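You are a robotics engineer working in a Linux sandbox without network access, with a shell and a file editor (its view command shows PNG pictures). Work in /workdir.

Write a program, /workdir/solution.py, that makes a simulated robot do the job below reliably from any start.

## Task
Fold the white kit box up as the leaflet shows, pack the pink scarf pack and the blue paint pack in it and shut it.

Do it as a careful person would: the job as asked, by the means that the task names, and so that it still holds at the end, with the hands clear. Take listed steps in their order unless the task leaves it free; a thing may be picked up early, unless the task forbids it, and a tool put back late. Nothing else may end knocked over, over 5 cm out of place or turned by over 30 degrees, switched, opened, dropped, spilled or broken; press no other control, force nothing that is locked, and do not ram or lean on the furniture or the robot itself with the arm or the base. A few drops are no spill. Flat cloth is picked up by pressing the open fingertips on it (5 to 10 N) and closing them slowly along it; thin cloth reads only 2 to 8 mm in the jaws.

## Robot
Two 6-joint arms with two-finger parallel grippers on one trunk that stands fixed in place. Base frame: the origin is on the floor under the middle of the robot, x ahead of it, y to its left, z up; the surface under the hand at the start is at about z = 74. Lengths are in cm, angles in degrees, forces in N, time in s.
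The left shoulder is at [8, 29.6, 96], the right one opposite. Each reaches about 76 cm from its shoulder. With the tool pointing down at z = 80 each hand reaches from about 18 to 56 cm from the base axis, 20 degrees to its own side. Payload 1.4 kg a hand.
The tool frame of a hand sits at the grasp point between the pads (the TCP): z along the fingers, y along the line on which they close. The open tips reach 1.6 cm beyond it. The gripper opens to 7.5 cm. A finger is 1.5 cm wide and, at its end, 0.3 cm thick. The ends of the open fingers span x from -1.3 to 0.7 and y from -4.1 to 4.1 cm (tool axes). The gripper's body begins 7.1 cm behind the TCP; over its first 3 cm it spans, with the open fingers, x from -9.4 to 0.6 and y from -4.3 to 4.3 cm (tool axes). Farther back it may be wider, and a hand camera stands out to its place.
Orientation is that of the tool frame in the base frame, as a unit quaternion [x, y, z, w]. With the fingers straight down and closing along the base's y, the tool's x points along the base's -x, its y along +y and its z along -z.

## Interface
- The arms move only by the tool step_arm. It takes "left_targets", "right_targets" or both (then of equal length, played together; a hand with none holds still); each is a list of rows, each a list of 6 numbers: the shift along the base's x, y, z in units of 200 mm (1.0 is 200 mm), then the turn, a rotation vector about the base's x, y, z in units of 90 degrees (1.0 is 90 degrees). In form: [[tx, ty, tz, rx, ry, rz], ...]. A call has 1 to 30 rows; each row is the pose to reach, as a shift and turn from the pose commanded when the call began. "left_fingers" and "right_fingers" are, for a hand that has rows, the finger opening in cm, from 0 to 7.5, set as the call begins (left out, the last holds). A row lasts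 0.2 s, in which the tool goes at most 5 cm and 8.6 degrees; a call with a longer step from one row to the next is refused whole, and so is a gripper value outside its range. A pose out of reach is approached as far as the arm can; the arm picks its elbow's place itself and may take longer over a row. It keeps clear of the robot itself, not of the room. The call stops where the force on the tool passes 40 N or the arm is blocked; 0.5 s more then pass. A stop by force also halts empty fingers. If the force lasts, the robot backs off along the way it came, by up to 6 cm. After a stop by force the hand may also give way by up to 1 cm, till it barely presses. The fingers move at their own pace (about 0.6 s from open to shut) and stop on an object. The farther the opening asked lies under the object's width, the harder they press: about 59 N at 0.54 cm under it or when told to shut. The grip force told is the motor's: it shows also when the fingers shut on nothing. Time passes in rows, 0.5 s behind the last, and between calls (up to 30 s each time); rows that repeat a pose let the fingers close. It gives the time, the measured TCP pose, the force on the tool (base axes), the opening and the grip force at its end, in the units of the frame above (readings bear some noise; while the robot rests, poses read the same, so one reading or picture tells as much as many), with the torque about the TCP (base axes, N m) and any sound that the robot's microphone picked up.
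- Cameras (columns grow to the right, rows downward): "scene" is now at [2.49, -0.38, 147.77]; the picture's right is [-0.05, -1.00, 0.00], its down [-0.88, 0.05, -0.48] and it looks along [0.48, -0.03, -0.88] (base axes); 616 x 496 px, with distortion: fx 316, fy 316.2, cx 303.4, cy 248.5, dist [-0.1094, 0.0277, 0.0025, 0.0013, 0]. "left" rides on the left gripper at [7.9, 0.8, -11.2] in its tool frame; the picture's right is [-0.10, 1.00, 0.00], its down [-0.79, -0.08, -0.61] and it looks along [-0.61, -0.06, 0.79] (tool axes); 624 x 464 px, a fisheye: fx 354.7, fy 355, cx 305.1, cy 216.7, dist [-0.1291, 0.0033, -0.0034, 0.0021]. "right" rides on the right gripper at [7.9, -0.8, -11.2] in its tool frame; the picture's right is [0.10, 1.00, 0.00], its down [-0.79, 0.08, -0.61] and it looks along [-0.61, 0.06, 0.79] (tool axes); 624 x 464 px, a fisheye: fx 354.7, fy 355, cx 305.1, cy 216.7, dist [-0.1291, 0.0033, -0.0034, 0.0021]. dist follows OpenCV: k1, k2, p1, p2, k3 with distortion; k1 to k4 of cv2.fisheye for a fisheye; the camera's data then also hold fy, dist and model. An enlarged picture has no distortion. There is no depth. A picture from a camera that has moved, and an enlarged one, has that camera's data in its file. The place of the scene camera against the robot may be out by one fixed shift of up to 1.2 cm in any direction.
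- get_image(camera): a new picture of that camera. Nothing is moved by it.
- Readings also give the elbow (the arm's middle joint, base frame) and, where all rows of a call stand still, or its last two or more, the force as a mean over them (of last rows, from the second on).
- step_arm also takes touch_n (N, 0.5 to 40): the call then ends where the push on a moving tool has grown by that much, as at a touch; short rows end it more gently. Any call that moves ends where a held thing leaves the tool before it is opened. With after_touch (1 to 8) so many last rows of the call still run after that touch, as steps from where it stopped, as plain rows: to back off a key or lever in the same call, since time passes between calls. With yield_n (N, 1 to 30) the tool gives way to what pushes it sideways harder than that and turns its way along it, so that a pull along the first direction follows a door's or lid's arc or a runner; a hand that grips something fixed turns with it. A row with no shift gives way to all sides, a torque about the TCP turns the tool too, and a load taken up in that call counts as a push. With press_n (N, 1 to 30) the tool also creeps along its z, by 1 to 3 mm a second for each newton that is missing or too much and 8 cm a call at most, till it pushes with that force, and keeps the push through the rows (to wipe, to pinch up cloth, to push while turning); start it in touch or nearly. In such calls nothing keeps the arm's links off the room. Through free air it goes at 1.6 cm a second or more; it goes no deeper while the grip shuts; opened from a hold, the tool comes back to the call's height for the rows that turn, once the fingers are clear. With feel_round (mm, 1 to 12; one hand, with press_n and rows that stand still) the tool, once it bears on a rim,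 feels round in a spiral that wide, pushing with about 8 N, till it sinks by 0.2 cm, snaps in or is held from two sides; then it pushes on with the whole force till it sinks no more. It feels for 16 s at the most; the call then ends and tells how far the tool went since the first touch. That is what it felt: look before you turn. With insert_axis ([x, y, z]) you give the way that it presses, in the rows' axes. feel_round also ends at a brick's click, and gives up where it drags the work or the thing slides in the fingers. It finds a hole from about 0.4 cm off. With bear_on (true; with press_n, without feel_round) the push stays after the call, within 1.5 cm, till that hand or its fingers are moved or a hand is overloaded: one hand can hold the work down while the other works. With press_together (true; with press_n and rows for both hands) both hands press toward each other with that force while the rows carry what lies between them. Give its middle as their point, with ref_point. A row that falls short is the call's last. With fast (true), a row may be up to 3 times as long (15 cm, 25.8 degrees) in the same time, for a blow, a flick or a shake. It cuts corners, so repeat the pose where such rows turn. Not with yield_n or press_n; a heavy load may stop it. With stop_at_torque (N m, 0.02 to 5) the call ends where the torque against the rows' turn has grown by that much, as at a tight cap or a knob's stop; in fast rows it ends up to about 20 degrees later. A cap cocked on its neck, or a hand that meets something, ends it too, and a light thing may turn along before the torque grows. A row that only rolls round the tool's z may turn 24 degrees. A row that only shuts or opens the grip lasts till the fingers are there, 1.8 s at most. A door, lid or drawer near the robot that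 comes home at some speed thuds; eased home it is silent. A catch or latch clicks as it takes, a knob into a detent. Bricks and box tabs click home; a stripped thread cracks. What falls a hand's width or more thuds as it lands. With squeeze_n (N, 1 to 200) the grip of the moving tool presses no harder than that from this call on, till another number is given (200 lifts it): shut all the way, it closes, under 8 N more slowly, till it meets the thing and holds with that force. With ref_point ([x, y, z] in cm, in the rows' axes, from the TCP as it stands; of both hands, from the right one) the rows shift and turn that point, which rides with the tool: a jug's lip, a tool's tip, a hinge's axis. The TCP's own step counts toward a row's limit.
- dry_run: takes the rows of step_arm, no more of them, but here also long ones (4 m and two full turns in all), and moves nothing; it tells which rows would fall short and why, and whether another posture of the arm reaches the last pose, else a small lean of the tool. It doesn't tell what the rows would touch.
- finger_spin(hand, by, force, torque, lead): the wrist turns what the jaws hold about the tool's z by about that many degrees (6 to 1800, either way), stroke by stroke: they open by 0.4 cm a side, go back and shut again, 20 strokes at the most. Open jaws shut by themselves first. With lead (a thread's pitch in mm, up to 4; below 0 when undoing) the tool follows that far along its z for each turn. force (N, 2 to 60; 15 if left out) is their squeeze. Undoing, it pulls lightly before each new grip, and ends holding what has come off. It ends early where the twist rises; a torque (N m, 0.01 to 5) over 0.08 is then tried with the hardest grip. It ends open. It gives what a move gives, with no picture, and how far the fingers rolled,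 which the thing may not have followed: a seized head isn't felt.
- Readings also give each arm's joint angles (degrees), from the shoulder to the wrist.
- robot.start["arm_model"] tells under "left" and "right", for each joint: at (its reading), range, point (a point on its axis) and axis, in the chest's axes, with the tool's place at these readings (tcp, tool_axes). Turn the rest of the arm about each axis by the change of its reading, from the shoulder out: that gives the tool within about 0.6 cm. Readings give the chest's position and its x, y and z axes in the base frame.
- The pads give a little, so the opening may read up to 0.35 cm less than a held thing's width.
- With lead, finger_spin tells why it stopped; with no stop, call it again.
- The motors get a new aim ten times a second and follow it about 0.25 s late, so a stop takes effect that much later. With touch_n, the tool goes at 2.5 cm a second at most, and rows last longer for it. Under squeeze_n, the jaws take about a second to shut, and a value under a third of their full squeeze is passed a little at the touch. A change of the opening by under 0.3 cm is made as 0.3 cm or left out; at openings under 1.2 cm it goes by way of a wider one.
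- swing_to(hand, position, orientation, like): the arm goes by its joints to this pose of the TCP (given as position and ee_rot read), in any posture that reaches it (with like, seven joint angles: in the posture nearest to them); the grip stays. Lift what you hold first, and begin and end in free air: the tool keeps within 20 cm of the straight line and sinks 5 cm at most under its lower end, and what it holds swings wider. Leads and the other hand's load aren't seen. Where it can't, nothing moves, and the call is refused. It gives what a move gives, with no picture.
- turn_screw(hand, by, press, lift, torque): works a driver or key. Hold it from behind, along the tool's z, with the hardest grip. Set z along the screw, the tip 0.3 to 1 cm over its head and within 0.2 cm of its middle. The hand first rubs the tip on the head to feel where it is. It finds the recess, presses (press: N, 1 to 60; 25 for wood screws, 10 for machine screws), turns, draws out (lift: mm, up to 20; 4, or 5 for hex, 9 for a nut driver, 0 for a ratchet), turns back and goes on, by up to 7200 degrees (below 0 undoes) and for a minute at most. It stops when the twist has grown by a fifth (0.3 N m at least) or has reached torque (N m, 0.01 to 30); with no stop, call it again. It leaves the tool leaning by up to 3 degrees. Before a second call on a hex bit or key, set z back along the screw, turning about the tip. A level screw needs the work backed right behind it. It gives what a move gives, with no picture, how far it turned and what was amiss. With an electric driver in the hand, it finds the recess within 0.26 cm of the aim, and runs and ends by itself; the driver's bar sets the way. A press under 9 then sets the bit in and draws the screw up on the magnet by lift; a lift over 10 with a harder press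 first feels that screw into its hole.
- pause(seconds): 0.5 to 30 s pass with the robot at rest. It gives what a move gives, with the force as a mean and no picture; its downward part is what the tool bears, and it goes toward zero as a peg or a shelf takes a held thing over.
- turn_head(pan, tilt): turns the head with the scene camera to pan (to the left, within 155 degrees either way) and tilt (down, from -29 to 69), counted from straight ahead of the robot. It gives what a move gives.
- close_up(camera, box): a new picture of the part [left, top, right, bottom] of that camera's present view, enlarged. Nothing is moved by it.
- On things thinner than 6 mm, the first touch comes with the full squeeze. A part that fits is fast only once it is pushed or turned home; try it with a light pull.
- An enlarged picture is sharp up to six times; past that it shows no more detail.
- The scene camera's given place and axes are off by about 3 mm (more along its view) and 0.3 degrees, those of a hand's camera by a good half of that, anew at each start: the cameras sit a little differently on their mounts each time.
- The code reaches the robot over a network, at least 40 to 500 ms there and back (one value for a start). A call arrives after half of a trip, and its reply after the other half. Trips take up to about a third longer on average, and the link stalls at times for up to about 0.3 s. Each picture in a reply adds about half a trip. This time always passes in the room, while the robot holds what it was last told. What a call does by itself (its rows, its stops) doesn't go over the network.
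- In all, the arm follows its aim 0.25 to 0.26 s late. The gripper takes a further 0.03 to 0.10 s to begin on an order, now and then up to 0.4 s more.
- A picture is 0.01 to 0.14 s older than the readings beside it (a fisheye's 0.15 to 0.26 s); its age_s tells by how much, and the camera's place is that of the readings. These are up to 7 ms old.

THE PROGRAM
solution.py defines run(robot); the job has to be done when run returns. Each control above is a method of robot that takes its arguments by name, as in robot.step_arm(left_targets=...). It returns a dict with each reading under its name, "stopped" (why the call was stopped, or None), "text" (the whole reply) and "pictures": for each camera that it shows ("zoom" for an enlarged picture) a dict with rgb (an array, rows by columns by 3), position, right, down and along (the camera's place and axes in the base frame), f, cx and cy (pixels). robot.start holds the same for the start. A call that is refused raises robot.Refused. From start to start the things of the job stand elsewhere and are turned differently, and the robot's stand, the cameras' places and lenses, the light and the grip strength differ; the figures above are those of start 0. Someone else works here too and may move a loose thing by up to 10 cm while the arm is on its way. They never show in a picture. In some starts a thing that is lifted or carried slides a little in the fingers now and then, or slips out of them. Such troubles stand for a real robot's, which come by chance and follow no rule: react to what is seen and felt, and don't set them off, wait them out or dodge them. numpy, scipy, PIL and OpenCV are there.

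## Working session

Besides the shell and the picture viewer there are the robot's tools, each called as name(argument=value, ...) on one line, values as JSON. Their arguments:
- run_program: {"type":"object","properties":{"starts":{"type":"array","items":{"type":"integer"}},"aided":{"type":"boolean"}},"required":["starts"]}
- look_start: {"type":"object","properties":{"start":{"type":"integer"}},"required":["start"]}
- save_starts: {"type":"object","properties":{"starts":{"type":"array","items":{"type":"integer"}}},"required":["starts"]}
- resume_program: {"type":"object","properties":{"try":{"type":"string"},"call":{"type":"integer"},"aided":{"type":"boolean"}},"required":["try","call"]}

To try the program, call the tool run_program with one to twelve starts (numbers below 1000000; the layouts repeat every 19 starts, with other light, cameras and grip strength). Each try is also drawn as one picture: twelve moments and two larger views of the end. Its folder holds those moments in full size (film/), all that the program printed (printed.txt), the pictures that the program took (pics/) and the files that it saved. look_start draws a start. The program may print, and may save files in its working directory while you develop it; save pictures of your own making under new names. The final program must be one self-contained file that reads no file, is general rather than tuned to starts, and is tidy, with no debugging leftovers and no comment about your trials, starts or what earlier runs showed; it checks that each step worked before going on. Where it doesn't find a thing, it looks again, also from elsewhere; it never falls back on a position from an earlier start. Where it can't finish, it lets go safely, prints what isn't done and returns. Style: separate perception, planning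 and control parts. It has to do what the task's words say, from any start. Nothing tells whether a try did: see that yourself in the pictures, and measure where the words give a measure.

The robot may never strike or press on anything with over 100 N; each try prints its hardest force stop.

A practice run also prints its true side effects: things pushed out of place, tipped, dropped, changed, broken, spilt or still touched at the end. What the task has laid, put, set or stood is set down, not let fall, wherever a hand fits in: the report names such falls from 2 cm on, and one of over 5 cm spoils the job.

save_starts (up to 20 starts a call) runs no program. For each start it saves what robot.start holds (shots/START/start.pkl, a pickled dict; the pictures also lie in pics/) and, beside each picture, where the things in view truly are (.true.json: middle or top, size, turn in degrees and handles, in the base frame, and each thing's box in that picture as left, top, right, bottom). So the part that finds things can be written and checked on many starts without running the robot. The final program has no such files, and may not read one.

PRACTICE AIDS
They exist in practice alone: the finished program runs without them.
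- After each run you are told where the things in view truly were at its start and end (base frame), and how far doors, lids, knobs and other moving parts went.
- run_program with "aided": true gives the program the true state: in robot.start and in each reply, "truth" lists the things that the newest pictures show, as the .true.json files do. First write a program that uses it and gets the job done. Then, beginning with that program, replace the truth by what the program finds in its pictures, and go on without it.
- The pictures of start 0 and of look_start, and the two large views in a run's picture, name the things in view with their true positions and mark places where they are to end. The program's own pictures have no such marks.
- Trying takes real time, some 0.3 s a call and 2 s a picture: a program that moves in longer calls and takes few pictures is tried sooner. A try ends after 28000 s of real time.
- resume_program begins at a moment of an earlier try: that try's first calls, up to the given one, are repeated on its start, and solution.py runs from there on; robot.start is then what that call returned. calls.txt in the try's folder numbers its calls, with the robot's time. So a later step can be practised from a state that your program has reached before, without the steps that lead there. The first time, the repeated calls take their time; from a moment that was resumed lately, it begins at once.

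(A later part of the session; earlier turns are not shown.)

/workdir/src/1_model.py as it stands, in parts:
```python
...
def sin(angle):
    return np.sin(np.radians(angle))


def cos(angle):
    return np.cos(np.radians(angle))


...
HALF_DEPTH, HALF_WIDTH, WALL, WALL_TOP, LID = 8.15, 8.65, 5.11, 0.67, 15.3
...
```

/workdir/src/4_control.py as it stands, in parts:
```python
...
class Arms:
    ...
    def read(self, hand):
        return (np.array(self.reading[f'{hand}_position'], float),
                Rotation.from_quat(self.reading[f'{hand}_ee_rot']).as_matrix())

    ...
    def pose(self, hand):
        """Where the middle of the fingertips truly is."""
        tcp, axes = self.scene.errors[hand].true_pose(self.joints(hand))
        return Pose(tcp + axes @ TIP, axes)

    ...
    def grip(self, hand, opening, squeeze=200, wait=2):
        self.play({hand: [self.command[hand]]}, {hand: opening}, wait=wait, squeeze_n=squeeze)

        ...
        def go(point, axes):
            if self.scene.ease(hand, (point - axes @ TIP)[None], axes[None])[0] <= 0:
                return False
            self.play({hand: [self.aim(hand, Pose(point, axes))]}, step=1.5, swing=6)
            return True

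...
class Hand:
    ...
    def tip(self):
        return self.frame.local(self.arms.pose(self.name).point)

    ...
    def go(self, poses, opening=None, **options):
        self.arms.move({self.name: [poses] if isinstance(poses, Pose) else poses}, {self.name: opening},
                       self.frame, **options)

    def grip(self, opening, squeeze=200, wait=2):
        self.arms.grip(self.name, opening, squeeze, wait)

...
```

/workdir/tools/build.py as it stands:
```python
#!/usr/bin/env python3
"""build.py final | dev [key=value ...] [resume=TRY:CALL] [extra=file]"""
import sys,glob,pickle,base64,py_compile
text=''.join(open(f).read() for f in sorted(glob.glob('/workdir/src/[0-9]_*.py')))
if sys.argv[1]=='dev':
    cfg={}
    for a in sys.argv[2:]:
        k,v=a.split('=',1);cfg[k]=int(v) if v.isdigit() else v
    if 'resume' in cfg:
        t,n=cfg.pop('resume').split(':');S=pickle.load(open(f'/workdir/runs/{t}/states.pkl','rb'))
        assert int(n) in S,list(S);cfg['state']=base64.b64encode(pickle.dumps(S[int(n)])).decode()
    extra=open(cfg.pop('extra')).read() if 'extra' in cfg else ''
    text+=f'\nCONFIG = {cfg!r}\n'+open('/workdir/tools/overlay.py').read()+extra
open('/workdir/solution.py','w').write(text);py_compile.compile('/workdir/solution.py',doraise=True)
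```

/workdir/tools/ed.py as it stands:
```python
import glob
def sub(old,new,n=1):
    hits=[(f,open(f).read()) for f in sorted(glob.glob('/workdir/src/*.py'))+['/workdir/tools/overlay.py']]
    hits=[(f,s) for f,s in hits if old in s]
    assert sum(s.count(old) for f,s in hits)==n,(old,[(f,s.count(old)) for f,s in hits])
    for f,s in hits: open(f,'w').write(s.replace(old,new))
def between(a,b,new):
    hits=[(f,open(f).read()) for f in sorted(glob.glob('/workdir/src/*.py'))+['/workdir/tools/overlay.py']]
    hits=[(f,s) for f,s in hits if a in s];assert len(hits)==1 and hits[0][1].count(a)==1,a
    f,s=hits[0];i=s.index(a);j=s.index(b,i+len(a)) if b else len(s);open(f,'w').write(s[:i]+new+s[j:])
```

resume_program(try="070_start16", call=346, aided=true)

```text
start 16: the program ran to its end; ended at 961 s after 157 calls; force stops 0; side effects: none; picture: runs/071_start16/film.png
truly, at the start (base frame, cm): white kit box middle [40.0, -0.3, 74.1], turned 141.0 degrees; pink scarf pack middle [65.1, -1.8, 75.0], turned 87.0 degrees; white kit box inside top [39.9, -0.4, 74.3], turned 141.0 degrees; blue paint pack middle [65.9, 16.3, 74.9], turned -165.0 degrees; white kit box back wall middle [33.3, -8.7, 74.1], turned to -0.0 degrees (shut 90.0, open 0.0); white kit box right front ear middle [38.0, 15.1, 74.1], turned to -0.0 degrees (shut 90.0, open 0.0); white kit box lid middle [26.9, -16.6, 74.1], turned to 0.0 degrees (shut 90.0, open 0.0); white kit box right back ear middle [24.6, -1.6, 74.1], turned to 0.0 degrees (shut 90.0, open 0.0); white kit box right side middle [31.2, 6.7, 74.1], turned to 0.0 degrees (shut 90.0, open 0.0); white kit box left back ear middle [42.0, -15.7, 74.1], turned to 0.0 degrees (shut 90.0, open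 0.0); white kit box right lid wing middle [18.7, -10.5, 74.1], turned to 0.0 degrees (shut 90.0, open 0.0); white kit box left lid wing middle [34.6, -23.3, 74.1], turned to 0.0 degrees (shut 90.0, open 0.0); white kit box front wall middle [46.7, 8.0, 74.1], turned to -0.0 degrees (shut 90.0, open 0.0); white kit box wall top middle [48.5, 10.3, 74.1], turned to -0.0 degrees (shut 90.0, open 0.0); white kit box inner wall middle [50.3, 12.5, 74.1], turned to -0.0 degrees (shut 90.0, open 0.0); white kit box lid flap middle [20.8, -24.2, 74.1], turned to 0.0 degrees (shut 90.0, open 0.0)
truly, at the end (base frame, cm): white kit box middle [39.5, 5.6, 74.1], turned 150.0 degrees; pink scarf pack middle [65.1, -1.8, 75.0], turned 87.0 degrees; white kit box inside top [39.4, 5.5, 74.3], turned 150.0 degrees; blue paint pack middle [65.9, 16.3, 74.9], turned -165.0 degrees; kit box leaflet middle [49.0, -30.0, 87.3], turned -132.0 degrees; white kit box lid flap middle [24.3, -21.0, 74.2], turned to 0.4 degrees (shut 90.0, open 0.0); white kit box left lid wing middle [37.8, -17.9, 74.2], turned to 0.2 degrees (shut 90.0, open 0.0); white kit box right front ear middle [38.3, 15.4, 76.9], turned to 88.4 degrees (shut 90.0, open 0.0); white kit box inner wall middle [44.4, 14.3, 80.7], turned to 60.8 degrees (shut 90.0, open 0.0); white kit box wall top middle [45.2, 15.6, 78.5], turned to 18.3 degrees (shut 90.0, open 0.0); white kit box lid middle [29.1, -12.5, 74.2], turned to -0.0 degrees (shut 90.0, open 0.0); white kit box right side middle [31.9, 10.0, 76.7], turned to 86.6 degrees (shut 90.0, open 0.0); white kit box front wall middle [44.4, 14.1, 76.2], turned to 51.2 degrees (shut 90.0, open 0.0); white kit box right lid wing middle [20.1, -7.8, 74.2], turned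 to 0.7 degrees (shut 90.0, open 0.0); white kit box left front ear middle [48.5, 9.6, 76.8], turned to 88.2 degrees (shut 90.0, open 0.0); white kit box left back ear middle [40.7, -4.2, 76.8], turned to 88.0 degrees (shut 90.0, open 0.0)
truly, parts that move: white kit box back wall turns from 90 (shut) to 0 (open) degrees: -0 at the start, -3.8 to 1.9 on the way, 0 at the end; white kit box right front ear turns from 90 (shut) to 0 (open) degrees: -0 at the start, -8.5 to 149.1 on the way, 88.4 at the end; white kit box lid turns from 90 (shut) to 0 (open) degrees: 0 at the start, -0.1 to 2.4 on the way, -0 at the end; white kit box right back ear turns from 90 (shut) to 0 (open) degrees: 0 at the start, -8.4 to 148.8 on the way, 87.4 at the end; white kit box right side turns from 90 (shut) to 0 (open) degrees: 0 at the start, 0 to 90 on the way, 86.6 at the end; white kit box left back ear turns from 90 (shut) to 0 (open) degrees: 0 at the start, -27.9 to 149.8 on the way, 88 at the end; white kit box right lid wing turns from 90 (shut) to 0 (open) degrees: 0 at the start, 0 to 0.8 on the way, 0.7 at the end; white kit box left lid wing turns from 90 (shut) to 0 (open) degrees: 0 at the start, 0 to 0.2 on the way, 0.2 at the end
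e right wi
```

```bash
cd /workdir; python3 tools/lg.py 071_start16
```

```text
== 071_start16
=> @(40 6 61) WT=8 IW=17/10 RS=87 RFE=88 RBE=88 LS=88 LFE=88 LBE=88
347 raise front wall L e24 c0 f1 p0 | hold (-3 -2) e30 c9 => FW=39 WT=11 IW=30
366 roll front wall over L e12 c0 f1 p0 | hold (-3 5) e19 c9 => FW=52 WT=28 IW=72
385 roll front wall over L e22 c0 f1 p0 | hold (-3 5) e19 c9 => WT=16 IW=36/33
404 roll front wall over L e30 c12 f1 p15 | hold (-3 -2) e30 c10 => WT=28 IW=69
423 roll front wall over L e20 c6 f1 p0 | hold (-3 5) e19 c9 !STOP[438] the held thing left the tool; t => WT=21 IW=54
446 roll front wall over L e30 c12 f1 p15 | hold (-3 -2) e30 c10 => FW=49/46 WT=16 IW=35 RS=70
465 roll front wall over L e30 c18 f1 p15 | hold (-3 2) e30 c8 => FW=42/50 WT=23/18 IW=53/43 RS=79
484 roll front wall over L e30 c18 f1 p15 | hold (-3 2) e30 c9 => FW=51 IW=57/61 RS=87 !! dev stop. Not done: roll the front wall over, press the front wall's
```

```bash
cd /workdir; python3 tools/lg.py 071_start16 t 366;python3 tools/lg.py 071_start16 t 385; python3 tools/lg.py 071_start16 t 404; grep -n "def roll" -A32 ops2.py | head -80
```

```text
[366] 214s > roll the front wall over left e12 c0 flip=1 pitch=0 at=(13.3 1.8) | hold (-3 5) e19 c9
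 [367] r (-3.0 5.0 8.5)w0.00 F (-4 1 -1) box (0.1 0.1 0.1) -0 
 [369] r (-2.7 4.9 0.4)w0.00 F (-2 -0 1) box (0.1 0.1 0.1) -0 
 [370] r (-3.4 4.8 -0.1)w0.00 F (-1 2 10) box (0.1 0.1 0.1) -0 
 [371] l (14.0 1.9 11.4)(19.7 2.0 9.5) F (-1 4 0) box (0.1 0.1 0.1) -0 
 [372] l (13.0 1.9 7.3)(18.7 1.9 5.4) F (5 -9 -2) box (0.1 0.1 0.1) -0 
 [373] l (5.0 1.8 7.9)(10.9 1.9 6.7) F (2 -2 1) box (0.1 0.1 0.1) -0 FW=90 IW=39 LFE=90 WT=16
 [374] l (4.2 1.8 5.5)(10.2 1.8 5.5) F (1 -0 5) box (0.1 0.1 0.1) -0 IW=65 RFE=90 WT=27
 [375] l (6.1 1.9 2.2)(12.1 1.8 2.4) F (-3 1 3) box (0.1 0.1 0.1) -0 IW=126
 [376] l (5.6 1.9 2.0)(8.3 1.9 1.9) F (-1 8 2) box (0.1 0.1 0.1) -0 IW=128 WT=23
 [377] l (7.0 1.9 1.9)(8.1 1.9 1.9) F (-0 0 -1) box (0.1 0.1 0.1) -0 IW=126 RS=88 WT=47
 [378] l (7.3 1.9 1.9)(8.1 1.9 1.9) F (-0 1 -0) box (0.1 0.1 0.1) -0 IW=123 WT=56
 [379] l (7.3 1.9 1.8)(8.1 1.9 1.8) F (0 -4 8) box (0.1 0.1 0.1) -0 
 [380] l (5.8 1.8 2.0)(8.8 1.8 2.0) F (-0 3 1) box (0.1 0.1 0.1) -0 FW=88 IW=111 WT=43
 [381] l (5.9 1.7 8.9)(8.9 1.7 8.9) F (-0 2 -2) box (0.1 0.1 0.1) -0 FW=52 IW=72 RFE=88 WT=28
 [382] l (21.6 24.5 22.6)(24.3 26.0 22.6) F (1 -3 3) box (0.1 0.1 0.1) -0 
 [383] r (-3.1 4.9 8.1)w0.00 F (-0 -1 -0) box (0.2 0.1 0.1) -0 LFE=88
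 [384] r (-43.4 -11.3 22.5)w0.00 F (0 2 -0) box (0.2 0.1 0.1) -0 
[385] 236s =: at (39.5 5.6 61.2) err (-0.0 -0.2 0.2) FW=53/52 WT=30/28 IW=72/72
[385] 236s > roll the front wall over left e22 c0 flip=1 pitch=0 at=(13.3 1.8) | hold (-3 5) e19 c9
 [386] r (-3.0 4.9 8.5)w0.00 F (-1 0 0) box (0.2 0.1 0.1) -0 
 [388] r (-2.8 4.9 0.4)w0.00 F (-1 -0 1) box (0.2 0.1 0.1) -0 
 [389] r (-3.4 4.9 -0.1)w0.00 F (-3 2 10) box (0.2 0.1 0.1) -0 
 [390] l (8.4 1.9 11.4)(14.3 1.9 11.0) F (-1 7 -0) box (0.2 0.1 0.1) -0 
 [391] l (7.9 1.6 6.5)(13.9 1.6 6.1) F (1 -1 2) box (0.2 0.1 0.1) -0 
 [392] l (4.4 1.7 4.9)(10.5 1.7 5.0) F (2 5 2) box (0.2 0.1 0.1) -0 FW=59
 [393] l (4.5 1.7 4.8)(10.6 1.7 4.9) F (1 -0 2) box (0.2 0.2 0.1) -0 
 [394] l (7.5 2.0 1.4)(13.5 2.0 1.8) F (0 2 0) box (0.2 0.2 0.1) -0 FW=40 WT=26
 [395] l (6.4 1.8 1.2)(10.7 1.8 1.3) F (2 1 3) box (0.2 0.2 0.1) -0 FW=57 IW=71
 [396] l (6.4 1.8 1.3)(10.6 1.8 1.4) F (2 -1 0) box (0.2 0.2 0.1) -0 IW=68
 [397] l (8.1 1.4 2.8)w0.21 F (1 -3 5) box (0.3 -0.1 0.1) -1 FW=90 IW=3 LFE=90 RFE=90 RS=87 WT=1
 [398] l (8.0 1.4 2.7)w0.21 F (1 1 10) box (0.3 -0.1 0.1) -1 
 [399] l (6.5 1.5 2.8)(9.5 1.5 2.8) F (-0 -4 -0) box (0.3 -0.1 0.1) -1 FW=75 IW=27 LFE=88 RFE=88 WT=13
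 [400] l (6.5 1.9 8.9)(9.5 1.8 8.9) F (0 6 -1) box (0.3 -0.1 0.1) -1 FW=62 IW=32 WT=16
 [401] l (21.6 24.6 22.5)(24.2 26.0 22.5) F (2 -3 2) box (0.3 -0.1 0.1) -1 FW=51
 [402] r (-3.1 4.8 8.0)w0.00 F (0 -0 -2) box (0.3 -0.1 0.1) -1 
 [403] r (-43.4 -11.4 22.6)w0.00 F (1 -3 2) box (0.3 -0.1 0.1) -1 
[404] 258s =: at (39.8 5.6 60.3) err (0.1 -0.2 0.3) WT=15/16 IW=36/33
[404] 258s > roll the front wall over left e30 c12 flip=1 pitch=15 at=(13.3 1.8) | hold (-3 -2) e30 c10
 [405] r (-3.0 -2.0 8.5)w0.00 F (-2 1 1) box (0.2 0.2 0.1) -0 
 [407] r (-2.8 -2.2 0.3)w0.00 F (-0 0 2) box (0.2 0.2 0.1) -0 
 [408] r (-3.1 -2.2 0.1)w0.00 F (0 1 12) box (0.2 0.2 0.1) -0 
 [409] l (11.8 2.0 12.6)(17.5 2.0 10.8) F (-1 6 -0) box (0.2 0.2 0.1) -0 
 [410] l (10.7 1.8 8.2)(16.4 1.8 6.4) F (1 0 1) box (0.2 0.2 0.1) -0 IW=37
 [411] l (4.3 2.2 7.2)(10.2 2.2 6.3) F (2 -1 1) box (0.2 0.2 0.1) -0 FW=81 IW=56 WT=26
 [412] l (4.0 2.3 5.0)(10.0 2.3 5.0) F (1 6 2) box (0.2 0.2 0.1) -0 IW=78 WT=32
 [413] l (5.5 2.3 2.0)(11.6 2.3 2.0) F (-4 -1 0) box (0.2 0.2 0.1) -0 FW=88 IW=111 RS=89 WT=38
 [414] l (4.9 2.2 1.7)(8.6 2.2 1.6) F (-1 3 1) box (0.2 0.2 0.1) -0 WT=28
 [415] l (6.8 2.1 1.6)(8.3 2.1 1.5) F (-2 7 0) box (0.2 0.2 0.1) -0 FW=91 IW=128 LFE=90 RFE=90 WT=41
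 [416] l (7.3 2.2 1.5)(8.1 2.2 1.6) F (0 1 0) box (0.2 0.2 0.1) -0 IW=123 LS=90 WT=56
 [417] l (7.3 2.3 1.5)(8.1 2.3 1.5) F (0 0 8) box (0.2 0.2 0.1) -0 
 [418] l (5.8 2.1 1.6)(8.8 2.1 1.5) F (-1 -0 -0) box (0.2 0.2 0.1) -0 FW=88 IW=112 WT=44
 [419] l (6.0 1.8 9.2)(9.0 1.8 9.2) F (0 2 -1) box (0.2 0.2 0.1) -0 FW=52 IW=69 LFE=88 LS=88 RS=87 WT=28
 [420] l (21.1 25.2 22.5)(23.7 26.7 22.5) F (3 -3 2) box (0.2 0.2 0.1) -0 RFE=88
 [421] r (-3.0 -1.9 8.0)w0.00 F (3 -1 -3) box (0.2 0.2 0.1) -0 
 [422] r (-43.4 -11.8 22.4)w0.00 F (1 -3 1) box (0.2 0.2 0.1) -0 
[423] 281s =: at (39.7 5.6 60.0) err (0.0 -0.2 0.0) WT=29/28 IW=68/69
```

```bash
cd /workdir; grep -n "^def " ops2.py; ls runs | grep -n "03[0-9]"; tail -60 runs/035*/solution.py | cut -c1-220
```

```text
1:def lost(v): return float(np.nan_to_num(v,nan=-50).min())
2:def hold_plan(b,h,spots,avoid=None,P=None):
16:def hold(b,h,pt,L,F=12):
20:def unhold(b,h,along=False):
22:def clear(b,h):
94:def ear(b,su,sv,goal=150,given=None):
102:def carry(b,goal,sides=(1,-1)):
118:def uz(a): return np.array([np.cos(np.radians(a)),0,np.sin(np.radians(a))])
119:def ridge(al): return np.array([8.15,0,.125])+5.11*uz(al)
120:def face(al,psi,r):
156:def pk(b,n):
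158:def drag(b,n,goal,F=5):
171:def put(b,n,slots,sq=10):
190:def stride(L,A,s,th):
196:def astride(c,top,A,s=1.8,F=10,wait=10,step=12,verbose=True):
208:def lidpt(be,la,d,dep):
211:def raise_lid(b,h='right',sv=-1,sq=10,p0=30,top=92):
226:def fold2(c,goal):
234:def stride(L,A,r,th):
239:def fold2(c,goal):
246:def raise_lid(b,h='right',sv=-1,sq=10,p0=30,p1=20,top=75):
259:def close_lid(b,h='right',flip=1,lean=32):
275:def close_part(b,h='right',flip=-1,lean=28):
286:def Lp(lean,flip=-1): return rot(-Y,lean)@down(90*flip)
287:def lid1(b,P='right',H='left',vp=-3,vh=4,top=62):
312:def fork(b,H,g,vh=4,F=None,df=1.5,up=0,**kw):
315:def lid2(b,P='right',H='left',vp=-3,vh=4,top=62):
31:030_start16
32:031_start16
33:032_start16
34:033_start16
35:034_start16
36:035_start16
37:036_start16
38:037_start16
39:038_start16
40:039_start16
    b.box();c0,a0=b.c.copy(),b.a;c1=np.r_[goal[:2],TABLE];best=None
    def world(pt,L,t):
        M=rot(Z,a0+(goal[2]-a0)*t);return c0+(c1-c0)*t+M@pt-M@L@TIP,M@L
    for h,sv,u,flip,pitch in itertools.product(SIGN,sides,(-4,0,4),(0,180),(-15,0,15,30)):
        W=rot(X,sv*(b.ang('right side' if sv>0 else 'left side')-90));pt=np.array([u,sv*8.65,.125])+W@[0,0,2.6];L=W@down(flip,pitch)
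        w=[world(pt+up*Z,L,t) for t,up in ((0,5),(0,0),(.5,0),(1,0),(1,5))]
        v=min(25,ease(h,ik(h,np.array([x[0] for x in w]),np.array([x[1] for x in w]))).min())-.1*abs(pitch)-.2*abs(u)
        if best is None or v>best[0]: best=v,h,pt,L
    v,h,pt,L=best;print('carry',v,h,pt)
    clear(b,h);b.travel(h,b.aim(h,*world(pt+5*Z,L,0)),3.5,floor=6.5)
    b.go(h,b.aim(h,*world(pt,L,0)),step=2)
    b.go(h,b.cmd[h],0,squeeze_n=40,hold=5)
    b.go(h,[b.aim(h,*world(pt+.2*Z,L,t)) for t in np.linspace(0,1,6)]+[b.aim(h,*world(pt,L,1))],step=1.5,turn=3)
    b.go(h,b.cmd[h],3,hold=2)
    b.go(h,b.aim(h,*world(pt+5*Z,L,1)));b.box();print('carried',b.c,b.a)
def uz(a): return np.array([np.cos(np.radians(a)),0,np.sin(np.radians(a))])
def ridge(al): return np.array([8.15,0,.125])+5.11*uz(al)
def face(al,psi,r):
    """point on the outer face of the inner wall, r from the first top hinge"""
    b1=min(psi,al+90);return ridge(al)+.67*uz(b1)+(r-.67)*uz(psi)+.125*uz(psi-90)
class Front:
    def __init__(s,b,flip=1,pitch=0,h='left'): s.b=b;s.flip=flip;s.pitch=pitch;s.h=h;s.v=2.*flip*Y
    def R(s,roll): return rot(-Y,roll)@down(-90*s.flip,s.pitch)
    def P(s,pt,roll,F=None,y=0): return s.b.P(s.h,pt+s.v,s.R(roll),(0,s.flip*y,1.6),F)
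    def state(s): a=s.b.ang('front wall');return a,a+s.b.ang('wall top')+s.b.ang('inner wall')
    def grab(s,tilt=35,W=3):
        b,h=s.b,s.h;b.box();al,psi=s.state();E=ridge(al)+5.5*uz(psi)
        t=np.array([E[0]-max(0,E[2]-.8)*np.tan(np.radians(tilt))+.1,0,.35]);d=uz(90-tilt)
        b.travel(h,s.P(t+7*d+.4*X,-tilt,y=W/2),W,floor=5)
        b.go(h,[s.P(t+2*d+.4*X,-tilt,y=W/2),s.P(t+.4*X,-tilt,y=W/2),s.P(t-.4*X,-tilt,-X,y=W/2)],step=1.5);b.st(h,'under')
        r=np.linalg.norm(t-.4*X-ridge(al))
        b.go(h,[s.P(ridge(al)+r*uz(a),-tilt,y=W/2*(1-k)) for k,a in zip((.3,.7,1),np.linspace(10,90-tilt,3))],0,squeeze_n=40,hold=4);b.st(h,'pinched')
        s.r=r;return r
    def lead(s,path,tag,F=None):
        s.b.go(s.h,[s.P(ridge(a)+s.r*uz(p),p-90,F) for a,p in path],step=2);s.b.st(s.h,tag)
    def push(s,al,psi,W=6,r=4.,tilt=-15,last=240,N=5):
        b,h=s.b,s.h;b.box();y=-W/2-.15
        def at(a,p,F=1,gap=0,y=y):
            n=uz(p-90);roll=np.interp(p,(100,170),(tilt,0));pull=np.interp(p,(170,225),(0,3))
            return s.P(face(a,p,r)+gap*n,roll,F*(-np.interp(p,(110,160),(2.5,N))*n+pull*uz(p)),y)
        b.travel(h,s.P(face(al,psi,r)+[1.5,0,5],tilt,y=y),W)
        b.go(h,[at(al,psi,0,1.2),at(al,psi,0)],step=2)
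        p0=min(psi+92-al,175)
        b.go(h,[at(al+(90-al)*k,psi+(p0-psi)*k,k) for k in (.3,.6,1)],step=1.5);b.st(h,'up')
        b.go(h,[at(90,p) for p in np.linspace(p0,180,4)],step=1.5);b.st(h,'180')
        b.go(h,[at(90,p) for p in np.linspace(180,last,6)],step=1);b.st(h,'deep')
        z=b.tips(h)[0][2]
        b.go(h,s.P(np.array([7.8,0,z]),0,-4*Z),0,squeeze_n=12,hold=8);b.st(h,'shut')
        z=b.tips(h)[0][2]
        b.go(h,s.P(np.array([7.8,0,z]),0),0,squeeze_n=30,hold=3);b.st(h,'30')
        b.go(h,s.P(np.array([7.8,0,z]),0),0,squeeze_n=200,hold=3);b.st(h,'60')
        b.go(h,s.P(np.array([7.8,0,z]),0,-10*Z),hold=3);b.st(h,'down')
        b.go(h,s.P(np.array([7.8,0,z]),0),3,hold=2);b.rel(h,7*Z);b.st(h,'done')
def exp(b):
    b.setup(16);b.st('left')
    f=Front(b,1,0);f.v=1.8*Y
    f.push(*f.state())
    if f.state()[1]<250: f.push(*f.state(),r=4.5,last=225)
    b.park('left');unhold(b,'right');b.park('right');b.st('left')
    b.zoom(b.B(5,0,2),60)
```

```bash
cd /workdir; cat runs/035*/printed.txt | cut -c1-200 | tail -70
```

```text
[1]  l (6.3 1.8 8.8)(9.3 1.8 8.8) F (0 0 0) box (0.0 0.0 0.1) -0  FW=50 IW=32 LBE=81 LFE=89 LS=84 RBE=81 RFE=89 RS=84 WT=52
[4] up l (4.8 1.6 5.5)(10.7 1.6 5.6) F (-1 0 -4) box (0.0 0.0 0.1) -0  FW=80 IW=37 LFE=96 RFE=97 WT=65
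[5] 180 l (4.8 1.6 5.3)(10.8 1.5 5.4) F (-1 -0 -5) box (0.0 0.0 0.1) -0  LS=85 RS=85
[6] deep l (5.8 1.6 2.4)(11.8 1.5 2.4) F (3 0 -5) box (0.0 0.0 0.1) -0  FW=87 IW=70 LFE=90 LS=91 RFE=90 RS=91 WT=77
[7] shut l (6.0 1.6 2.1)(8.6 1.6 2.1) F (1 0 -3) box (0.1 -0.0 0.1) -0  FW=88 IW=65 LS=89 RS=89 WT=89
[8] 30 l (6.5 1.7 2.2)(8.2 1.7 2.2) F (1 0 -0) box (0.1 -0.0 0.2) -0  IW=80 WT=84
[9] 60 l (7.3 1.7 2.3)(8.2 1.7 2.3) F (-0 0 -1) box (0.1 -0.0 0.2) -0 1 FW=90 IW=108 WT=72
[10] down l (7.4 1.7 2.1)(8.2 1.7 2.1) F (0 0 -10) box (0.1 -0.0 0.1) -0  
[12] done l (6.5 1.8 9.1)(9.5 1.8 9.1) F (-1 -0 -0) box (0.1 -0.0 0.1) -0  IW=104 WT=75
[17]  l (29.6 28.4 22.4)(31.8 30.4 22.4) F (-0 -1 -1) box (-0.3 0.0 0.1) -0  LBE=66
```

```bash
cd /workdir; for r in 032 033 034; do echo == $r; sed -n '/^def exp/,$p' runs/${r}_start16/solution.py | tail -22 | cut -c1-200; cat runs/${r}_start16/printed.txt | cut -c1-170 | tail -22; done
```

```text
== 032
def exp(b):
    b.setup(16);b.st('left')
    ear(b,1,1)
    carry(b,(33,-4,51))
    ear(b,1,-1)
    c=Crease(b,'inner wall',('left',),shift=1.8)
    for k in range(4):
        if c.now()<23: c.lift(d=1.6)
    f=Front(b,c.flip,c.pitch);f.v=c.o[1]*Y
    c.o[0]=13.26;c.L=5.5;f.r=c.pinch(.6)
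    f.lead([(0,a) for a in np.linspace(90,142,6)],'rolled');b.call('pause',seconds=10)
    f.lead([(0,125)],'back')
    H=hold_plan(b,'right',[(-3,-3),(-3,2),(-16,-6),(-21,-6),(-16,0),(-21,-10),(-26,-6)],spheres('left',b.Q('left',[(ridge(a)+f.r*uz(p)+f.v,f.R(p-90)) for a,p in ((0,125),(90,125))])))
    hold(b,'right',*H)
    for a in (20,40,60,80,92): f.lead([(a,125)],'up',-X*(a>50))
    b.call('pause',seconds=10)
    f.lead([(a,135) for a in np.linspace(92,55,4)],'relax')
    b.go('left',b.cmd['left'],3,hold=2);b.rel('left',5*b.M@uz(135));b.rel('left',3*Z);b.st('left','released')
    f.push(*f.state())
    b.park('left');unhold(b,'right');b.park('right');b.st('left')
    b.zoom(b.B(5,0,2),60)
[52] seat l (13.1 2.0 0.2)(17.4 2.0 0.1) F (0 0 -8) box (-0.2 -0.0 0.2) -0  IW=10
[53] pinch l (13.3 1.8 2.3)w0.21 F (0 0 1) box (-0.0 -0.4 0.1) -0  FW=4 IW=26 LBE=81 LFE=66 RBE=81 RFE=66 WT=59
[54] rolled l (11.1 1.9 2.1)w0.21 F (1 -0 -0) box (-0.5 -0.2 0.1) 1  FW=7 LFE=83 RFE=83 WT=110
[56] back l (11.6 2.0 2.1)w0.21 F (0 0 -0) box (-0.7 -0.1 0.2) -0  FW=3 IW=19 LFE=67 RFE=67 WT=103
hold right 21 (-21, -10) (-10, 0, 45)
[60] up l (11.4 2.0 3.7)w0.21 F (-0 0 1) box (-0.7 -0.2 0.8) -0 4 BW=2 LFE=66 L=1 WT=99
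[61] up l (11.0 2.0 5.4)w0.21 F (-1 0 1) box (-0.8 -0.1 1.6) 1 7 BW=4 FW=5 IW=16 L=3 WT=98
[62] up l (10.3 2.3 7.1)w0.21 F (-4 -1 1) box (-1.1 0.0 2.4) 1 12 BW=7 FW=6 IW=14 LLW=1 L=5 WT=96
[63] up l (9.6 2.5 8.4)w0.21 F (-5 -1 0) box (-1.3 0.2 2.9) 2 15 BW=9 FW=8 IW=12 WT=95
[64] up l (9.2 2.7 8.7)w0.21 F (-7 -1 0) box (-1.5 0.4 3.0) 2 15 FW=10 IW=11
[66] relax l (9.9 2.5 6.5)w0.21 F (-2 -1 -0) box (-1.3 0.3 1.9) 2 10 BW=6 IW=16 L=3 WT=102
[69] STOP left p [34.09  0.46 85.82] p-cmd [-0.01  0.21 -2.89] left hand out of reach, approached as far as the arm can: row 1 (row 1: joint 4 at its end (1 is at the sho
[69] released l (4.7 1.9 8.8)(6.9 1.9 10.9) F (0 0 0) box (-1.1 0.3 0.2) 2  BW=-0 FW=-0 IW=11 LLW=-0 L=0 WT=65
[71] at l (14.4 2.0 3.3)(20.2 2.0 1.7) F (-0 0 1) box (0.0 0.0 0.2) -0  IW=12 WT=69
[72] up l (5.0 2.1 5.5)(11.1 2.1 5.5) F (-1 1 -1) box (-0.1 0.1 0.2) -0  FW=4 IW=15 WT=94
[73] 180 l (5.0 2.1 5.0)(11.1 2.1 5.1) F (-1 0 -2) box (-0.1 0.1 0.2) -0  FW=1 IW=16 WT=98
[74] 225 l (6.2 2.0 2.8)(12.2 2.0 3.0) F (-0 0 -3) box (-0.1 0.1 0.2) -0  
[75] 235 l (7.3 2.0 2.7)(11.1 2.0 2.9) F (-2 0 -1) box (-0.1 0.1 0.2) -0  FW=3 IW=18 LFE=72 LS=82 RFE=72 WT=108
[76] 250 l (8.4 2.1 2.4)(10.6 2.1 2.6) F (-3 0 -1) box (-0.1 0.2 0.2) -0  LFE=81 RFE=81 RS=83 WT=118
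[77] shut l (9.5 2.1 3.0)(10.6 2.1 3.1) F (-4 0 -5) box (-0.1 0.2 0.2) -0  FW=-0 IW=13 LFE=73 RFE=73 WT=114
[79] done l (7.2 2.1 8.3)(10.1 2.1 8.3) F (-1 0 2) box (-0.2 0.2 0.2) -0  IW=11 LFE=66 RFE=66 WT=77
[83]  l (31.0 27.4 22.0)(33.3 29.3 22.0) F (-0 -0 1) box (-0.2 0.2 0.2) -0  WT=67
== 033
def exp(b):
    b.setup(16);b.st('left')
    c=Crease(b,'inner wall',('left',),shift=1.8)
    f=Front(b,c.flip,c.pitch);f.v=c.o[1]*Y
    c.o[0]=13.26;c.L=5.5;f.r=c.pinch(.6)
    H=hold_plan(b,'right',[(u,v) for u in (-3,-5) for v in (-4,-1,2)],spheres('left',b.Q('left',[(ridge(a)+f.r*uz(p)+f.v,f.R(p-90)) for a,p in ((0,90),(90,95))]+[(np.array([7.8,1.8,2.4]),f.R(0))])))
    hold(b,'right',*H)
    for a in (20,40,60,80,92): f.lead([(a,95)],'up',-X*(a>50))
    b.call('pause',seconds=10)
    f.lead([(a,95) for a in np.linspace(92,55,4)],'relax')
    b.go('left',b.cmd['left'],4,hold=2);b.rel('left',4*Z);b.st('left','released')
    f.push(*f.state(),tilt=-20)
    b.park('left');unhold(b,'right');b.park('right');b.st('left')
    b.zoom(b.B(5,0,2),60)
[1]  l (10.9 2.1 6.7)(18.4 2.1 6.7) F (0 0 0) box (0.0 0.0 0.2) -0  IW=6 LBE=82 LFE=66 LS=81 RBE=82 RFE=66 RS=81 WT=25
inner wall (np.float64(17.031222920256965), 'left', 1, 0, array([13.93,  1.8 ,  0.  ]))
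[4] seat l (13.7 1.7 0.3)(17.4 1.7 0.2) F (0 0 -8) box (-0.2 -0.0 0.2) -0  IW=14
[5] pinch l (13.6 1.7 2.6)w0.21 F (0 -0 -1) box (0.2 -0.1 0.1) -0  FW=4 IW=24 WT=61
hold right 15 (-5, -4) (30, 0, 90)
[8] hold r (-3.6 -4.8 1.3)w0.00 F (-1 1 -7) box (0.2 -0.1 0.1) -0  LBE=66
[9] up l (13.1 1.8 4.5)w0.21 F (-0 -0 0) box (0.1 -0.1 0.7) 1 4 BW=4 FW=8 IW=22
[10] up l (12.7 1.9 6.2)w0.21 F (-1 -0 0) box (0.1 -0.1 1.4) 1 9 BW=9 IW=20 LBE=60 WT=60
[11] up l (12.1 2.1 7.4)w0.21 F (-3 -0 0) box (-0.1 0.0 1.7) 2 11 BW=11 FW=12 IW=17 LBE=56 LS=82 WT=58
[12] up l (11.3 2.2 8.2)w0.21 F (-5 -1 -0) box (-0.3 0.0 1.7) 2 10 FW=23 IW=14 LBE=51 WT=53
[13] up l (10.2 2.2 8.3)w0.21 F (-5 -1 -1) box (-0.6 0.1 1.3) 2 8 BW=8 FW=40 IW=10 LBE=42 LFE=74 LS=79 RFE=70 RS=75 WT=43
[15] relax l (11.3 1.9 7.6)w0.21 F (-1 -0 -2) box (-0.5 -0.0 1.2) 1 7 FW=32 IW=13 LBE=37 LFE=68 RFE=66
[17] released l (9.2 1.8 10.9)(13.2 1.8 11.2) F (-1 0 -0) box (-0.7 0.1 0.3) 2 1 BW=1 FW=20 IW=10 LBE=12 LFE=66 WT=34
[19] at l (15.2 1.7 5.2)(20.8 1.7 3.1) F (-1 -0 -1) box (-0.1 0.1 0.2) -0  LBE=10 WT=36
[20] up l (5.9 1.8 7.7)(11.8 1.8 6.7) F (-2 -0 -2) box (-0.1 0.2 0.1) 1  BW=0 FW=77 IW=16 LBE=15 LFE=88 LS=73 RFE=90 RS=71 WT=51
[21] 180 l (4.4 1.8 6.7)(10.4 1.8 6.6) F (1 -0 -8) box (-0.2 0.1 0.1) 1  FW=88 IW=21 LBE=11 LFE=106 LS=76 RFE=107 RS=75 WT=52
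[22] 225 l (4.0 1.8 5.9)(10.0 1.8 5.5) F (3 -1 -14) box (-0.2 0.1 0.1) 1  FW=94 IW=25 LBE=5 LFE=116 LS=80 RFE=118 RS=80 WT=54
[23] 235 l (4.1 1.7 5.6)(7.9 1.7 5.3) F (3 -1 -11) box (-0.2 0.1 0.1) 1  FW=92 IW=27 LBE=1 LS=83 RFE=114 RS=83 WT=60
[24] 250 l (5.2 1.7 5.4)(7.7 1.7 5.3) F (3 -1 -13) box (-0.2 0.1 0.1) 1  IW=25 LBE=-2 LFE=111 LS=85 RFE=109 RS=85 WT=64
[25] shut l (7.3 1.7 5.3)w0.00 F (1 -1 -14) box (-0.2 0.1 0.1) 1  FW=88 IW=16 LBE=-5 LFE=95 LS=86 RFE=93 RS=87 WT=74
[27] done l (6.8 2.1 8.6)(9.8 2.1 8.6) F (-1 0 1) box (-0.2 0.1 0.1) 1  FW=73 IW=12 LBE=1 LFE=86 LS=83 RFE=87 RS=85 WT=45
[31]  l (30.9 27.4 22.6)(33.3 29.3 22.6) F (0 -0 -2) box (-0.2 0.1 0.1) 1  FW=48 LBE=18 LFE=78 LS=80 RFE=81 RS=83 WT=40
== 034
def exp(b):
    b.setup(16);b.st('left')
    ear(b,1,1);ear(b,1,-1)
    c=Crease(b,'inner wall',('left',),shift=1.8)
    f=Front(b,c.flip,c.pitch);f.v=c.o[1]*Y
    c.o[0]=13.26;c.L=5.5;f.r=c.pinch(.6)
    H=hold_plan(b,'right',[(u,v) for u in (-1,-3,-5) for v in (-5,-2,1,4)],spheres('left',b.Q('left',[(ridge(a)+f.r*uz(p)+f.v,f.R(p-90)) for a,p in ((0,90),(90,95))]+[(np.array([7.8,1.8,2.4]),f.R(0))]
    hold(b,'right',*H)
    for a in (20,40,60,80,92): f.lead([(a,95)],'up',-X*(a>50))
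    b.call('pause',seconds=10)
    f.lead([(a,95) for a in np.linspace(92,55,4)],'relax')
    b.go('left',b.cmd['left'],4,hold=2);b.rel('left',4*Z);b.st('left','released')
    f.push(*f.state(),tilt=-20)
    b.park('left');unhold(b,'right');b.park('right');b.st('left')
    b.zoom(b.B(5,0,2),60)
[29] done r (6.0 -4.7 8.0)(9.1 -4.6 8.0) F (0 -0 1) box (0.0 0.0 0.2) -0  LFE=89 LS=81
inner wall (np.float64(17.031222920257036), 'left', 1, 0, array([13.93,  1.8 ,  0.  ]))
[37] seat l (13.5 1.7 0.3)(17.3 1.7 0.2) F (0 0 -8) box (-0.2 -0.0 0.2) -0  IW=13
[38] pinch l (13.3 1.9 2.7)w0.21 F (1 0 -1) box (-0.1 0.0 0.1) -0  FW=5 IW=24 WT=60
hold right 8 (-5, -5) (15, 0, -105)
[42] hold r (-5.0 -4.7 0.3)w0.00 F (0 -0 -11) box (-0.1 0.0 0.1) -0  
[43] up l (12.9 1.8 4.1)w0.21 F (-0 0 2) box (-0.1 0.0 0.2) -0 1 FW=16 IW=20 WT=58
[44] up l (12.3 1.7 5.5)w0.21 F (-1 -0 3) box (-0.1 -0.1 0.5) -0 2 BW=2 FW=28 IW=16 WT=49
[45] up l (11.2 1.7 6.7)w0.21 F (-2 -0 2) box (-0.1 -0.1 0.5) -0 2 FW=45 IW=10 WT=38
[46] up l (9.8 1.8 7.4)w0.21 F (-3 -0 2) box (-0.1 0.0 0.4) -0 1 FW=61 IW=6 WT=28
[47] up l (9.0 1.9 7.6)w0.21 F (-3 -1 2) box (-0.2 0.1 0.4) 1 1 BW=1 FW=70 IW=3 WT=23
[49] relax l (10.8 1.8 7.0)w0.21 F (0 -0 -0) box (-0.1 0.0 0.4) -0 2 FW=54 IW=9 WT=31
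[51] released l (8.9 1.6 10.8)(12.9 1.6 11.2) F (-0 0 -0) box (-0.3 0.0 0.1) -0  FW=39
[53] at l (13.2 1.8 6.9)(18.9 1.8 4.8) F (-0 -0 -0) box (-0.1 0.1 0.1) -0  
[54] up l (5.6 1.7 7.7)(11.5 1.7 6.6) F (-1 0 -1) box (-0.1 0.1 0.1) -0  FW=84 IW=14 WT=45
[55] 180 l (4.8 1.7 6.5)(10.8 1.7 6.4) F (0 0 -7) box (-0.1 0.1 0.1) -0  FW=87 IW=27 LFE=92 RFE=92 WT=52
[56] 225 l (5.0 1.7 3.9)(11.0 1.6 3.8) F (2 0 -6) box (-0.1 0.1 0.1) -0  IW=39 LFE=89 LS=88 RFE=89 RS=88 WT=81
[57] 235 l (5.2 1.6 3.9)(8.9 1.6 3.8) F (2 -0 -5) box (0.0 0.0 0.1) -0  IW=37 WT=84
[58] 250 l (6.3 1.6 3.7)(8.5 1.6 3.7) F (1 -0 -6) box (0.0 0.0 0.1) -0  FW=89 IW=41 LS=90 RS=90 WT=97
[59] shut l (6.9 1.6 3.6)(8.3 1.6 3.6) F (0 -0 -7) box (0.0 0.0 0.1) -0  IW=64 WT=96
[61] done l (6.3 1.9 8.8)(9.2 1.9 8.8) F (0 0 -0) box (-0.1 0.1 0.1) -0  FW=50 IW=32 LS=84 RS=84 WT=52
[66]  l (29.6 28.5 22.6)(31.8 30.5 22.5) F (-0 -0 -2) box (-0.1 0.1 0.1) -0  
```

```bash
cd /workdir; cat > /tmp/e.py <<'EOF'
exec(open('/workdir/tools/ed.py').read())
between('''        for squeeze, push, wait in ((12, 4, 8)''','''

class LockFront''','''        for squeeze, push, wait in ((12, 4, 8), (30, 0, 3), (200, 0, 3)):
            height = hand.tip()[2] - straddle.corner
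            hand.go(self.pose(straddle, np.array([7.8, 0, height]), 0, -push * Z), 0, squeeze_n=squeeze, wait=wait)
        hand.grip(0, 20)
        for lean in (6, 12, 18, 24, 12, 0):
            opening = (.85 + (WALL - height) * sin(lean)) / cos(lean)
            hand.go(self.pose(straddle, np.array([7.42, 0, height]), lean, -8 * Z + 2 * X, opening), 0, squeeze_n=20, wait=1)
        hand.go(self.pose(straddle, np.array([7.8, 0, height]), 0), 3, wait=2)
        hand.go(self.pose(straddle, np.array([7.8, 0, 9]), 0))
''')
EOF
python3 /tmp/e.py; python3 tools/build.py dev resume=070_start16:346 steps=3 tail=10
```

```text
(no output)
```

resume_program(try="070_start16", call=346, aided=true)

```text
start 16: the program ran to its end; ended at 788 s after 74 calls; force stops 0; side effects: none; picture: runs/072_start16/film.png
truly, at the start (base frame, cm): white kit box middle [40.0, -0.3, 74.1], turned 141.0 degrees; pink scarf pack middle [65.1, -1.8, 75.0], turned 87.0 degrees; white kit box inside top [39.9, -0.4, 74.3], turned 141.0 degrees; blue paint pack middle [65.9, 16.3, 74.9], turned -165.0 degrees; white kit box back wall middle [33.3, -8.7, 74.1], turned to -0.0 degrees (shut 90.0, open 0.0); white kit box right front ear middle [38.0, 15.1, 74.1], turned to -0.0 degrees (shut 90.0, open 0.0); white kit box lid middle [26.9, -16.6, 74.1], turned to 0.0 degrees (shut 90.0, open 0.0); white kit box right back ear middle [24.6, -1.6, 74.1], turned to 0.0 degrees (shut 90.0, open 0.0); white kit box right side middle [31.2, 6.7, 74.1], turned to 0.0 degrees (shut 90.0, open 0.0); white kit box left back ear middle [42.0, -15.7, 74.1], turned to 0.0 degrees (shut 90.0, open 0.0); white kit box right lid wing middle [18.7, -10.5, 74.1], turned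 to 0.0 degrees (shut 90.0, open 0.0); white kit box left lid wing middle [34.6, -23.3, 74.1], turned to 0.0 degrees (shut 90.0, open 0.0); white kit box front wall middle [46.7, 8.0, 74.1], turned to -0.0 degrees (shut 90.0, open 0.0); white kit box wall top middle [48.5, 10.3, 74.1], turned to -0.0 degrees (shut 90.0, open 0.0); white kit box inner wall middle [50.3, 12.5, 74.1], turned to -0.0 degrees (shut 90.0, open 0.0); white kit box lid flap middle [20.8, -24.2, 74.1], turned to 0.0 degrees (shut 90.0, open 0.0)
truly, at the end (base frame, cm): white kit box middle [39.4, 5.7, 74.1], turned 151.0 degrees; pink scarf pack middle [65.1, -1.8, 75.0], turned 87.0 degrees; white kit box inside top [39.3, 5.5, 74.3], turned 151.0 degrees; blue paint pack middle [65.9, 16.3, 74.9], turned -165.0 degrees; kit box leaflet middle [49.0, -30.0, 87.3], turned -132.0 degrees; white kit box lid flap middle [24.8, -21.3, 74.2], turned to 0.5 degrees (shut 90.0, open 0.0); white kit box right front ear middle [38.0, 15.4, 76.9], turned to 88.4 degrees (shut 90.0, open 0.0); white kit box left lid wing middle [38.2, -17.9, 74.2], turned to 0.2 degrees (shut 90.0, open 0.0); white kit box wall top middle [44.8, 15.7, 78.5], turned to 33.6 degrees (shut 90.0, open 0.0); white kit box inner wall middle [43.7, 13.6, 79.8], turned to 71.8 degrees (shut 90.0, open 0.0); white kit box lid middle [29.4, -12.7, 74.1], turned to 0.0 degrees (shut 90.0, open 0.0); white kit box right side middle [31.7, 9.9, 76.7], turned to 86.6 degrees (shut 90.0, open 0.0); white kit box front wall middle [44.1, 14.2, 76.2], turned to 51.3 degrees (shut 90.0, open 0.0); white kit box right lid wing middle [20.3, -8.2, 74.2], turned to 0.5 degrees (shut 90.0, open 0.0); white kit box left front ear middle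 [48.3, 9.8, 76.8], turned to 88.2 degrees (shut 90.0, open 0.0); desk fan plug middle [25.3, -79.0, 88.0], turned -135.0 degrees
truly, parts that move: white kit box back wall turns from 90 (shut) to 0 (open) degrees: -0 at the start, -0 to 0.2 on the way, -0 at the end; white kit box right front ear turns from 90 (shut) to 0 (open) degrees: -0 at the start, -0 to 93.5 on the way, 88.4 at the end; white kit box lid turns from 90 (shut) to 0 (open) degrees: 0 at the start, -0.1 to 0 on the way, 0 at the end; white kit box right back ear turns from 90 (shut) to 0 (open) degrees: 0 at the start, 0 to 87.7 on the way, 87.6 at the end; white kit box right side turns from 90 (shut) to 0 (open) degrees: 0 at the start, 0 to 88.4 on the way, 86.6 at the end; white kit box left back ear turns from 90 (shut) to 0 (open) degrees: 0 at the start, 0 to 88.4 on the way, 88.2 at the end; white kit box right lid wing turns from 90 (shut) to 0 (open) degrees: 0 at the start, 0 to 0.6 on the way, 0.5 at the end; white kit box left lid wing turns from 90 (shut) to 0 (open) degrees: 0 at the start, 0 to 0.2 on the way, 0.2 at the end
e right wi
```

```bash
cd /workdir; python3 tools/lg.py 072_start16;python3 tools/lg.py 072_start16 t 366 | tail -22
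```

```text
== 072_start16
=> @(40 6 61) WT=8 IW=17/10 RS=87 RFE=88 RBE=88 LS=88 LFE=88 LBE=88
347 raise front wall L e24 c0 f1 p0 | hold (-3 -2) e30 c9 => FW=38 WT=11 IW=30
366 roll front wall over L e12 c0 f1 p0 | hold (-3 5) e19 c9 => FW=52 WT=31/34 IW=75/72
391 roll front wall over L e23 c0 f1 p0 | hold (-3 5) e19 c10 !STOP[408] the arm was blocked (forearm on !! stopped in row 2 (right hand): the arm was blocked (forearm on the ot => !! dev stop. Not done: roll the front wall over, press the front wall's
 [370] r (-3.4 4.9 -0.1)w0.00 F (0 1 10) box (0.2 0.1 0.1) -1 
 [371] l (14.1 1.9 11.3)(19.7 1.9 9.5) F (-3 8 -1) box (0.2 0.1 0.1) -1 
 [372] l (13.0 1.8 7.3)(18.7 1.9 5.4) F (3 -4 -1) box (0.2 0.1 0.1) -1 
 [373] l (5.0 1.8 7.8)(10.9 1.8 6.6) F (3 -6 0) box (0.2 0.1 0.1) -1 FW=89 IW=41 WT=17
 [374] l (4.2 1.8 5.5)(10.2 1.8 5.5) F (1 0 5) box (0.2 0.1 0.1) -1 IW=66 LFE=90 RFE=90 WT=27
 [375] l (6.0 1.8 2.3)(12.1 1.8 2.4) F (-3 -5 2) box (0.2 0.1 0.1) -1 IW=125
 [376] l (5.6 1.8 2.1)(8.3 1.8 2.0) F (1 -8 1) box (0.2 0.1 0.1) 0 WT=23
 [377] l (7.1 1.8 2.0)(8.2 1.8 2.0) F (-1 2 -1) box (0.2 0.1 0.1) 0 WT=48
 [378] l (7.3 1.8 2.0)(8.1 1.8 2.0) F (-1 1 -1) box (0.2 0.1 0.1) 0 IW=123 RS=88 WT=56
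 [379] l (7.2 1.8 2.0)(8.1 1.8 2.0) F (-1 1 -1) box (0.2 0.1 0.1) 0 
 [380] l (7.3 1.8 1.8)(8.2 1.8 1.9) F (0 -0 7) box (0.2 0.1 0.1) 0 IW=120 WT=59
 [381] l (7.2 1.8 1.8)(8.3 1.8 1.9) F (2 1 7) box (0.2 0.1 0.1) 0 
 [382] l (7.2 1.8 1.7)(8.6 1.8 2.1) F (2 -1 7) box (0.2 0.1 0.1) 0 
 [383] l (7.2 1.8 1.6)(8.8 1.8 2.2) F (2 1 6) box (0.2 0.1 0.1) 0 WT=61
 [384] l (7.4 1.8 1.7)(8.6 1.8 1.9) F (-1 -2 7) box (0.2 0.1 0.1) 0 
 [385] l (7.4 1.8 1.7)(8.3 1.8 1.7) F (-2 -1 6) box (0.2 0.1 0.1) 0 
 [386] l (5.7 1.9 2.0)(8.7 1.9 1.9) F (-1 1 -1) box (0.2 0.1 0.1) 0 IW=106 WT=48
 [387] l (5.9 1.7 9.0)(8.8 1.7 8.9) F (1 -7 -1) box (0.1 0.1 0.1) -1 FW=52 IW=72 LFE=88 RFE=88 WT=34
 [388] l (21.8 24.4 22.5)(24.5 25.8 22.5) F (3 -3 2) box (0.1 0.1 0.1) -1 
 [389] r (-3.1 5.0 8.0)w0.00 F (-2 0 -3) box (0.1 0.1 0.1) -1 
 [390] r (-43.5 -11.3 22.6)w0.00 F (0 -1 0) box (0.1 0.1 0.1) -1 
[391] 51s =: at (39.5 5.6 61.4) err (0.1 -0.2 0.4) FW=54/52 WT=31/34 IW=75/72
```

```bash
cd /workdir; python3 tools/lg.py 072_start16 t 391 | tail -14 | cut -c1-200; grep -n "helper" src/*.py tools/overlay.py tools/lg.py | cut -c1-150
```

```text
 [407] l (7.2 1.9 0.1)(11.5 1.8 1.6) F (2 -0 2) box (0.1 0.2 0.1) -0 FW=60 RFE=94
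 [408] STOP stopped in row 2 (right hand): the arm was blocked (forearm on the oth
 [408] l (7.5 2.0 0.3)(11.6 1.8 2.0) F (1 -0 0) box (0.3 0.1 0.2) -0 FW=62
 PRINT roll the front wall over: stopped in row 2 (right hand): the arm was blocked (forearm on the other arm); the commanded pose is now the measured
 [409] l (7.5 2.0 0.3)(11.6 1.8 1.9) F (0 0 -1) box (0.2 0.1 0.2) -0 
 [410] l (7.1 2.0 0.2)(13.4 1.7 2.9) F (2 -0 2) box (0.2 0.1 0.1) -0 FW=52 IW=72 RFE=88 WT=34
 [411] l (6.5 2.1 2.7)(13.4 1.9 2.7) F (-1 5 1) box (0.0 0.1 0.1) 1 RS=87
 [412] l (6.2 2.2 10.3)(13.2 2.1 10.2) F (1 -5 -1) box (0.0 0.1 0.1) 1 
 [413] l (20.0 23.5 22.2)(26.0 26.9 22.2) F (-3 0 -2) box (0.0 0.1 0.1) -0 
 [415] r (-3.0 5.0 0.1)w0.00 F (-6 1 2) box (0.0 0.1 0.1) -0 
 [416] r (-3.5 4.9 1.4)w0.00 F (-5 1 1) box (0.0 0.1 0.1) -0 
 [417] r (-4.1 4.8 8.8)w0.00 F (2 -1 -0) box (0.0 0.1 0.1) -0 
 [418] r (-44.0 -11.2 22.1)w0.00 F (0 -5 2) box (0.0 0.1 0.1) -0 
[420] 78s =: at (39.4 5.5 61.5) err (0.0 -0.2 0.5)
src/3_planning.py:27:        self.helper = None
src/3_planning.py:109:        """The best way of doing a step with the box there, with its helper if it needs one; None if there is none."""
src/3_planning.py:110:        loose, helpers = self.loose_points(step.pack), {}
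src/3_planning.py:115:            if not step.helpers:
src/3_planning.py:118:            if other not in helpers:
src/3_planning.py:119:                ranked = self.ranked(step.helpers(self, box, other), box, least)[:900]
src/3_planning.py:120:                helpers[other] = [(part, self.way_balls(part, box))
src/3_planning.py:123:            for part, wanted in helpers[other]:
src/3_planning.py:126:                    way.helper = part[apart[0]]
src/5_steps.py:46:    pack = helpers = None
src/5_steps.py:61:    def helpers(self, scene, box, hand):
src/5_steps.py:77:        box, spot = eyes.scene.box, way.helper.poses[0]
src/5_steps.py:78:        holder, hand = Hand(eyes, way.helper.hand, box), Hand(eyes, way.hand, box)
src/5_steps.py:583:    def helpers(self, scene, box, hand):
src/5_steps.py:617:        box, fork = eyes.scene.box, way.helper.fork
src/5_steps.py:618:        holder, hand = Hand(eyes, way.helper.hand, box), Hand(eyes, way.hand, box)
src/5_steps.py:672:        box, fork, stance = eyes.scene.box, way.helper.fork, (way.flip, way.pitch, way.v)
src/5_steps.py:673:        guide, hand = Hand(eyes, way.helper.hand, box), Hand(eyes, way.hand, box)
tools/overlay.py:69:    h = way.helper
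```

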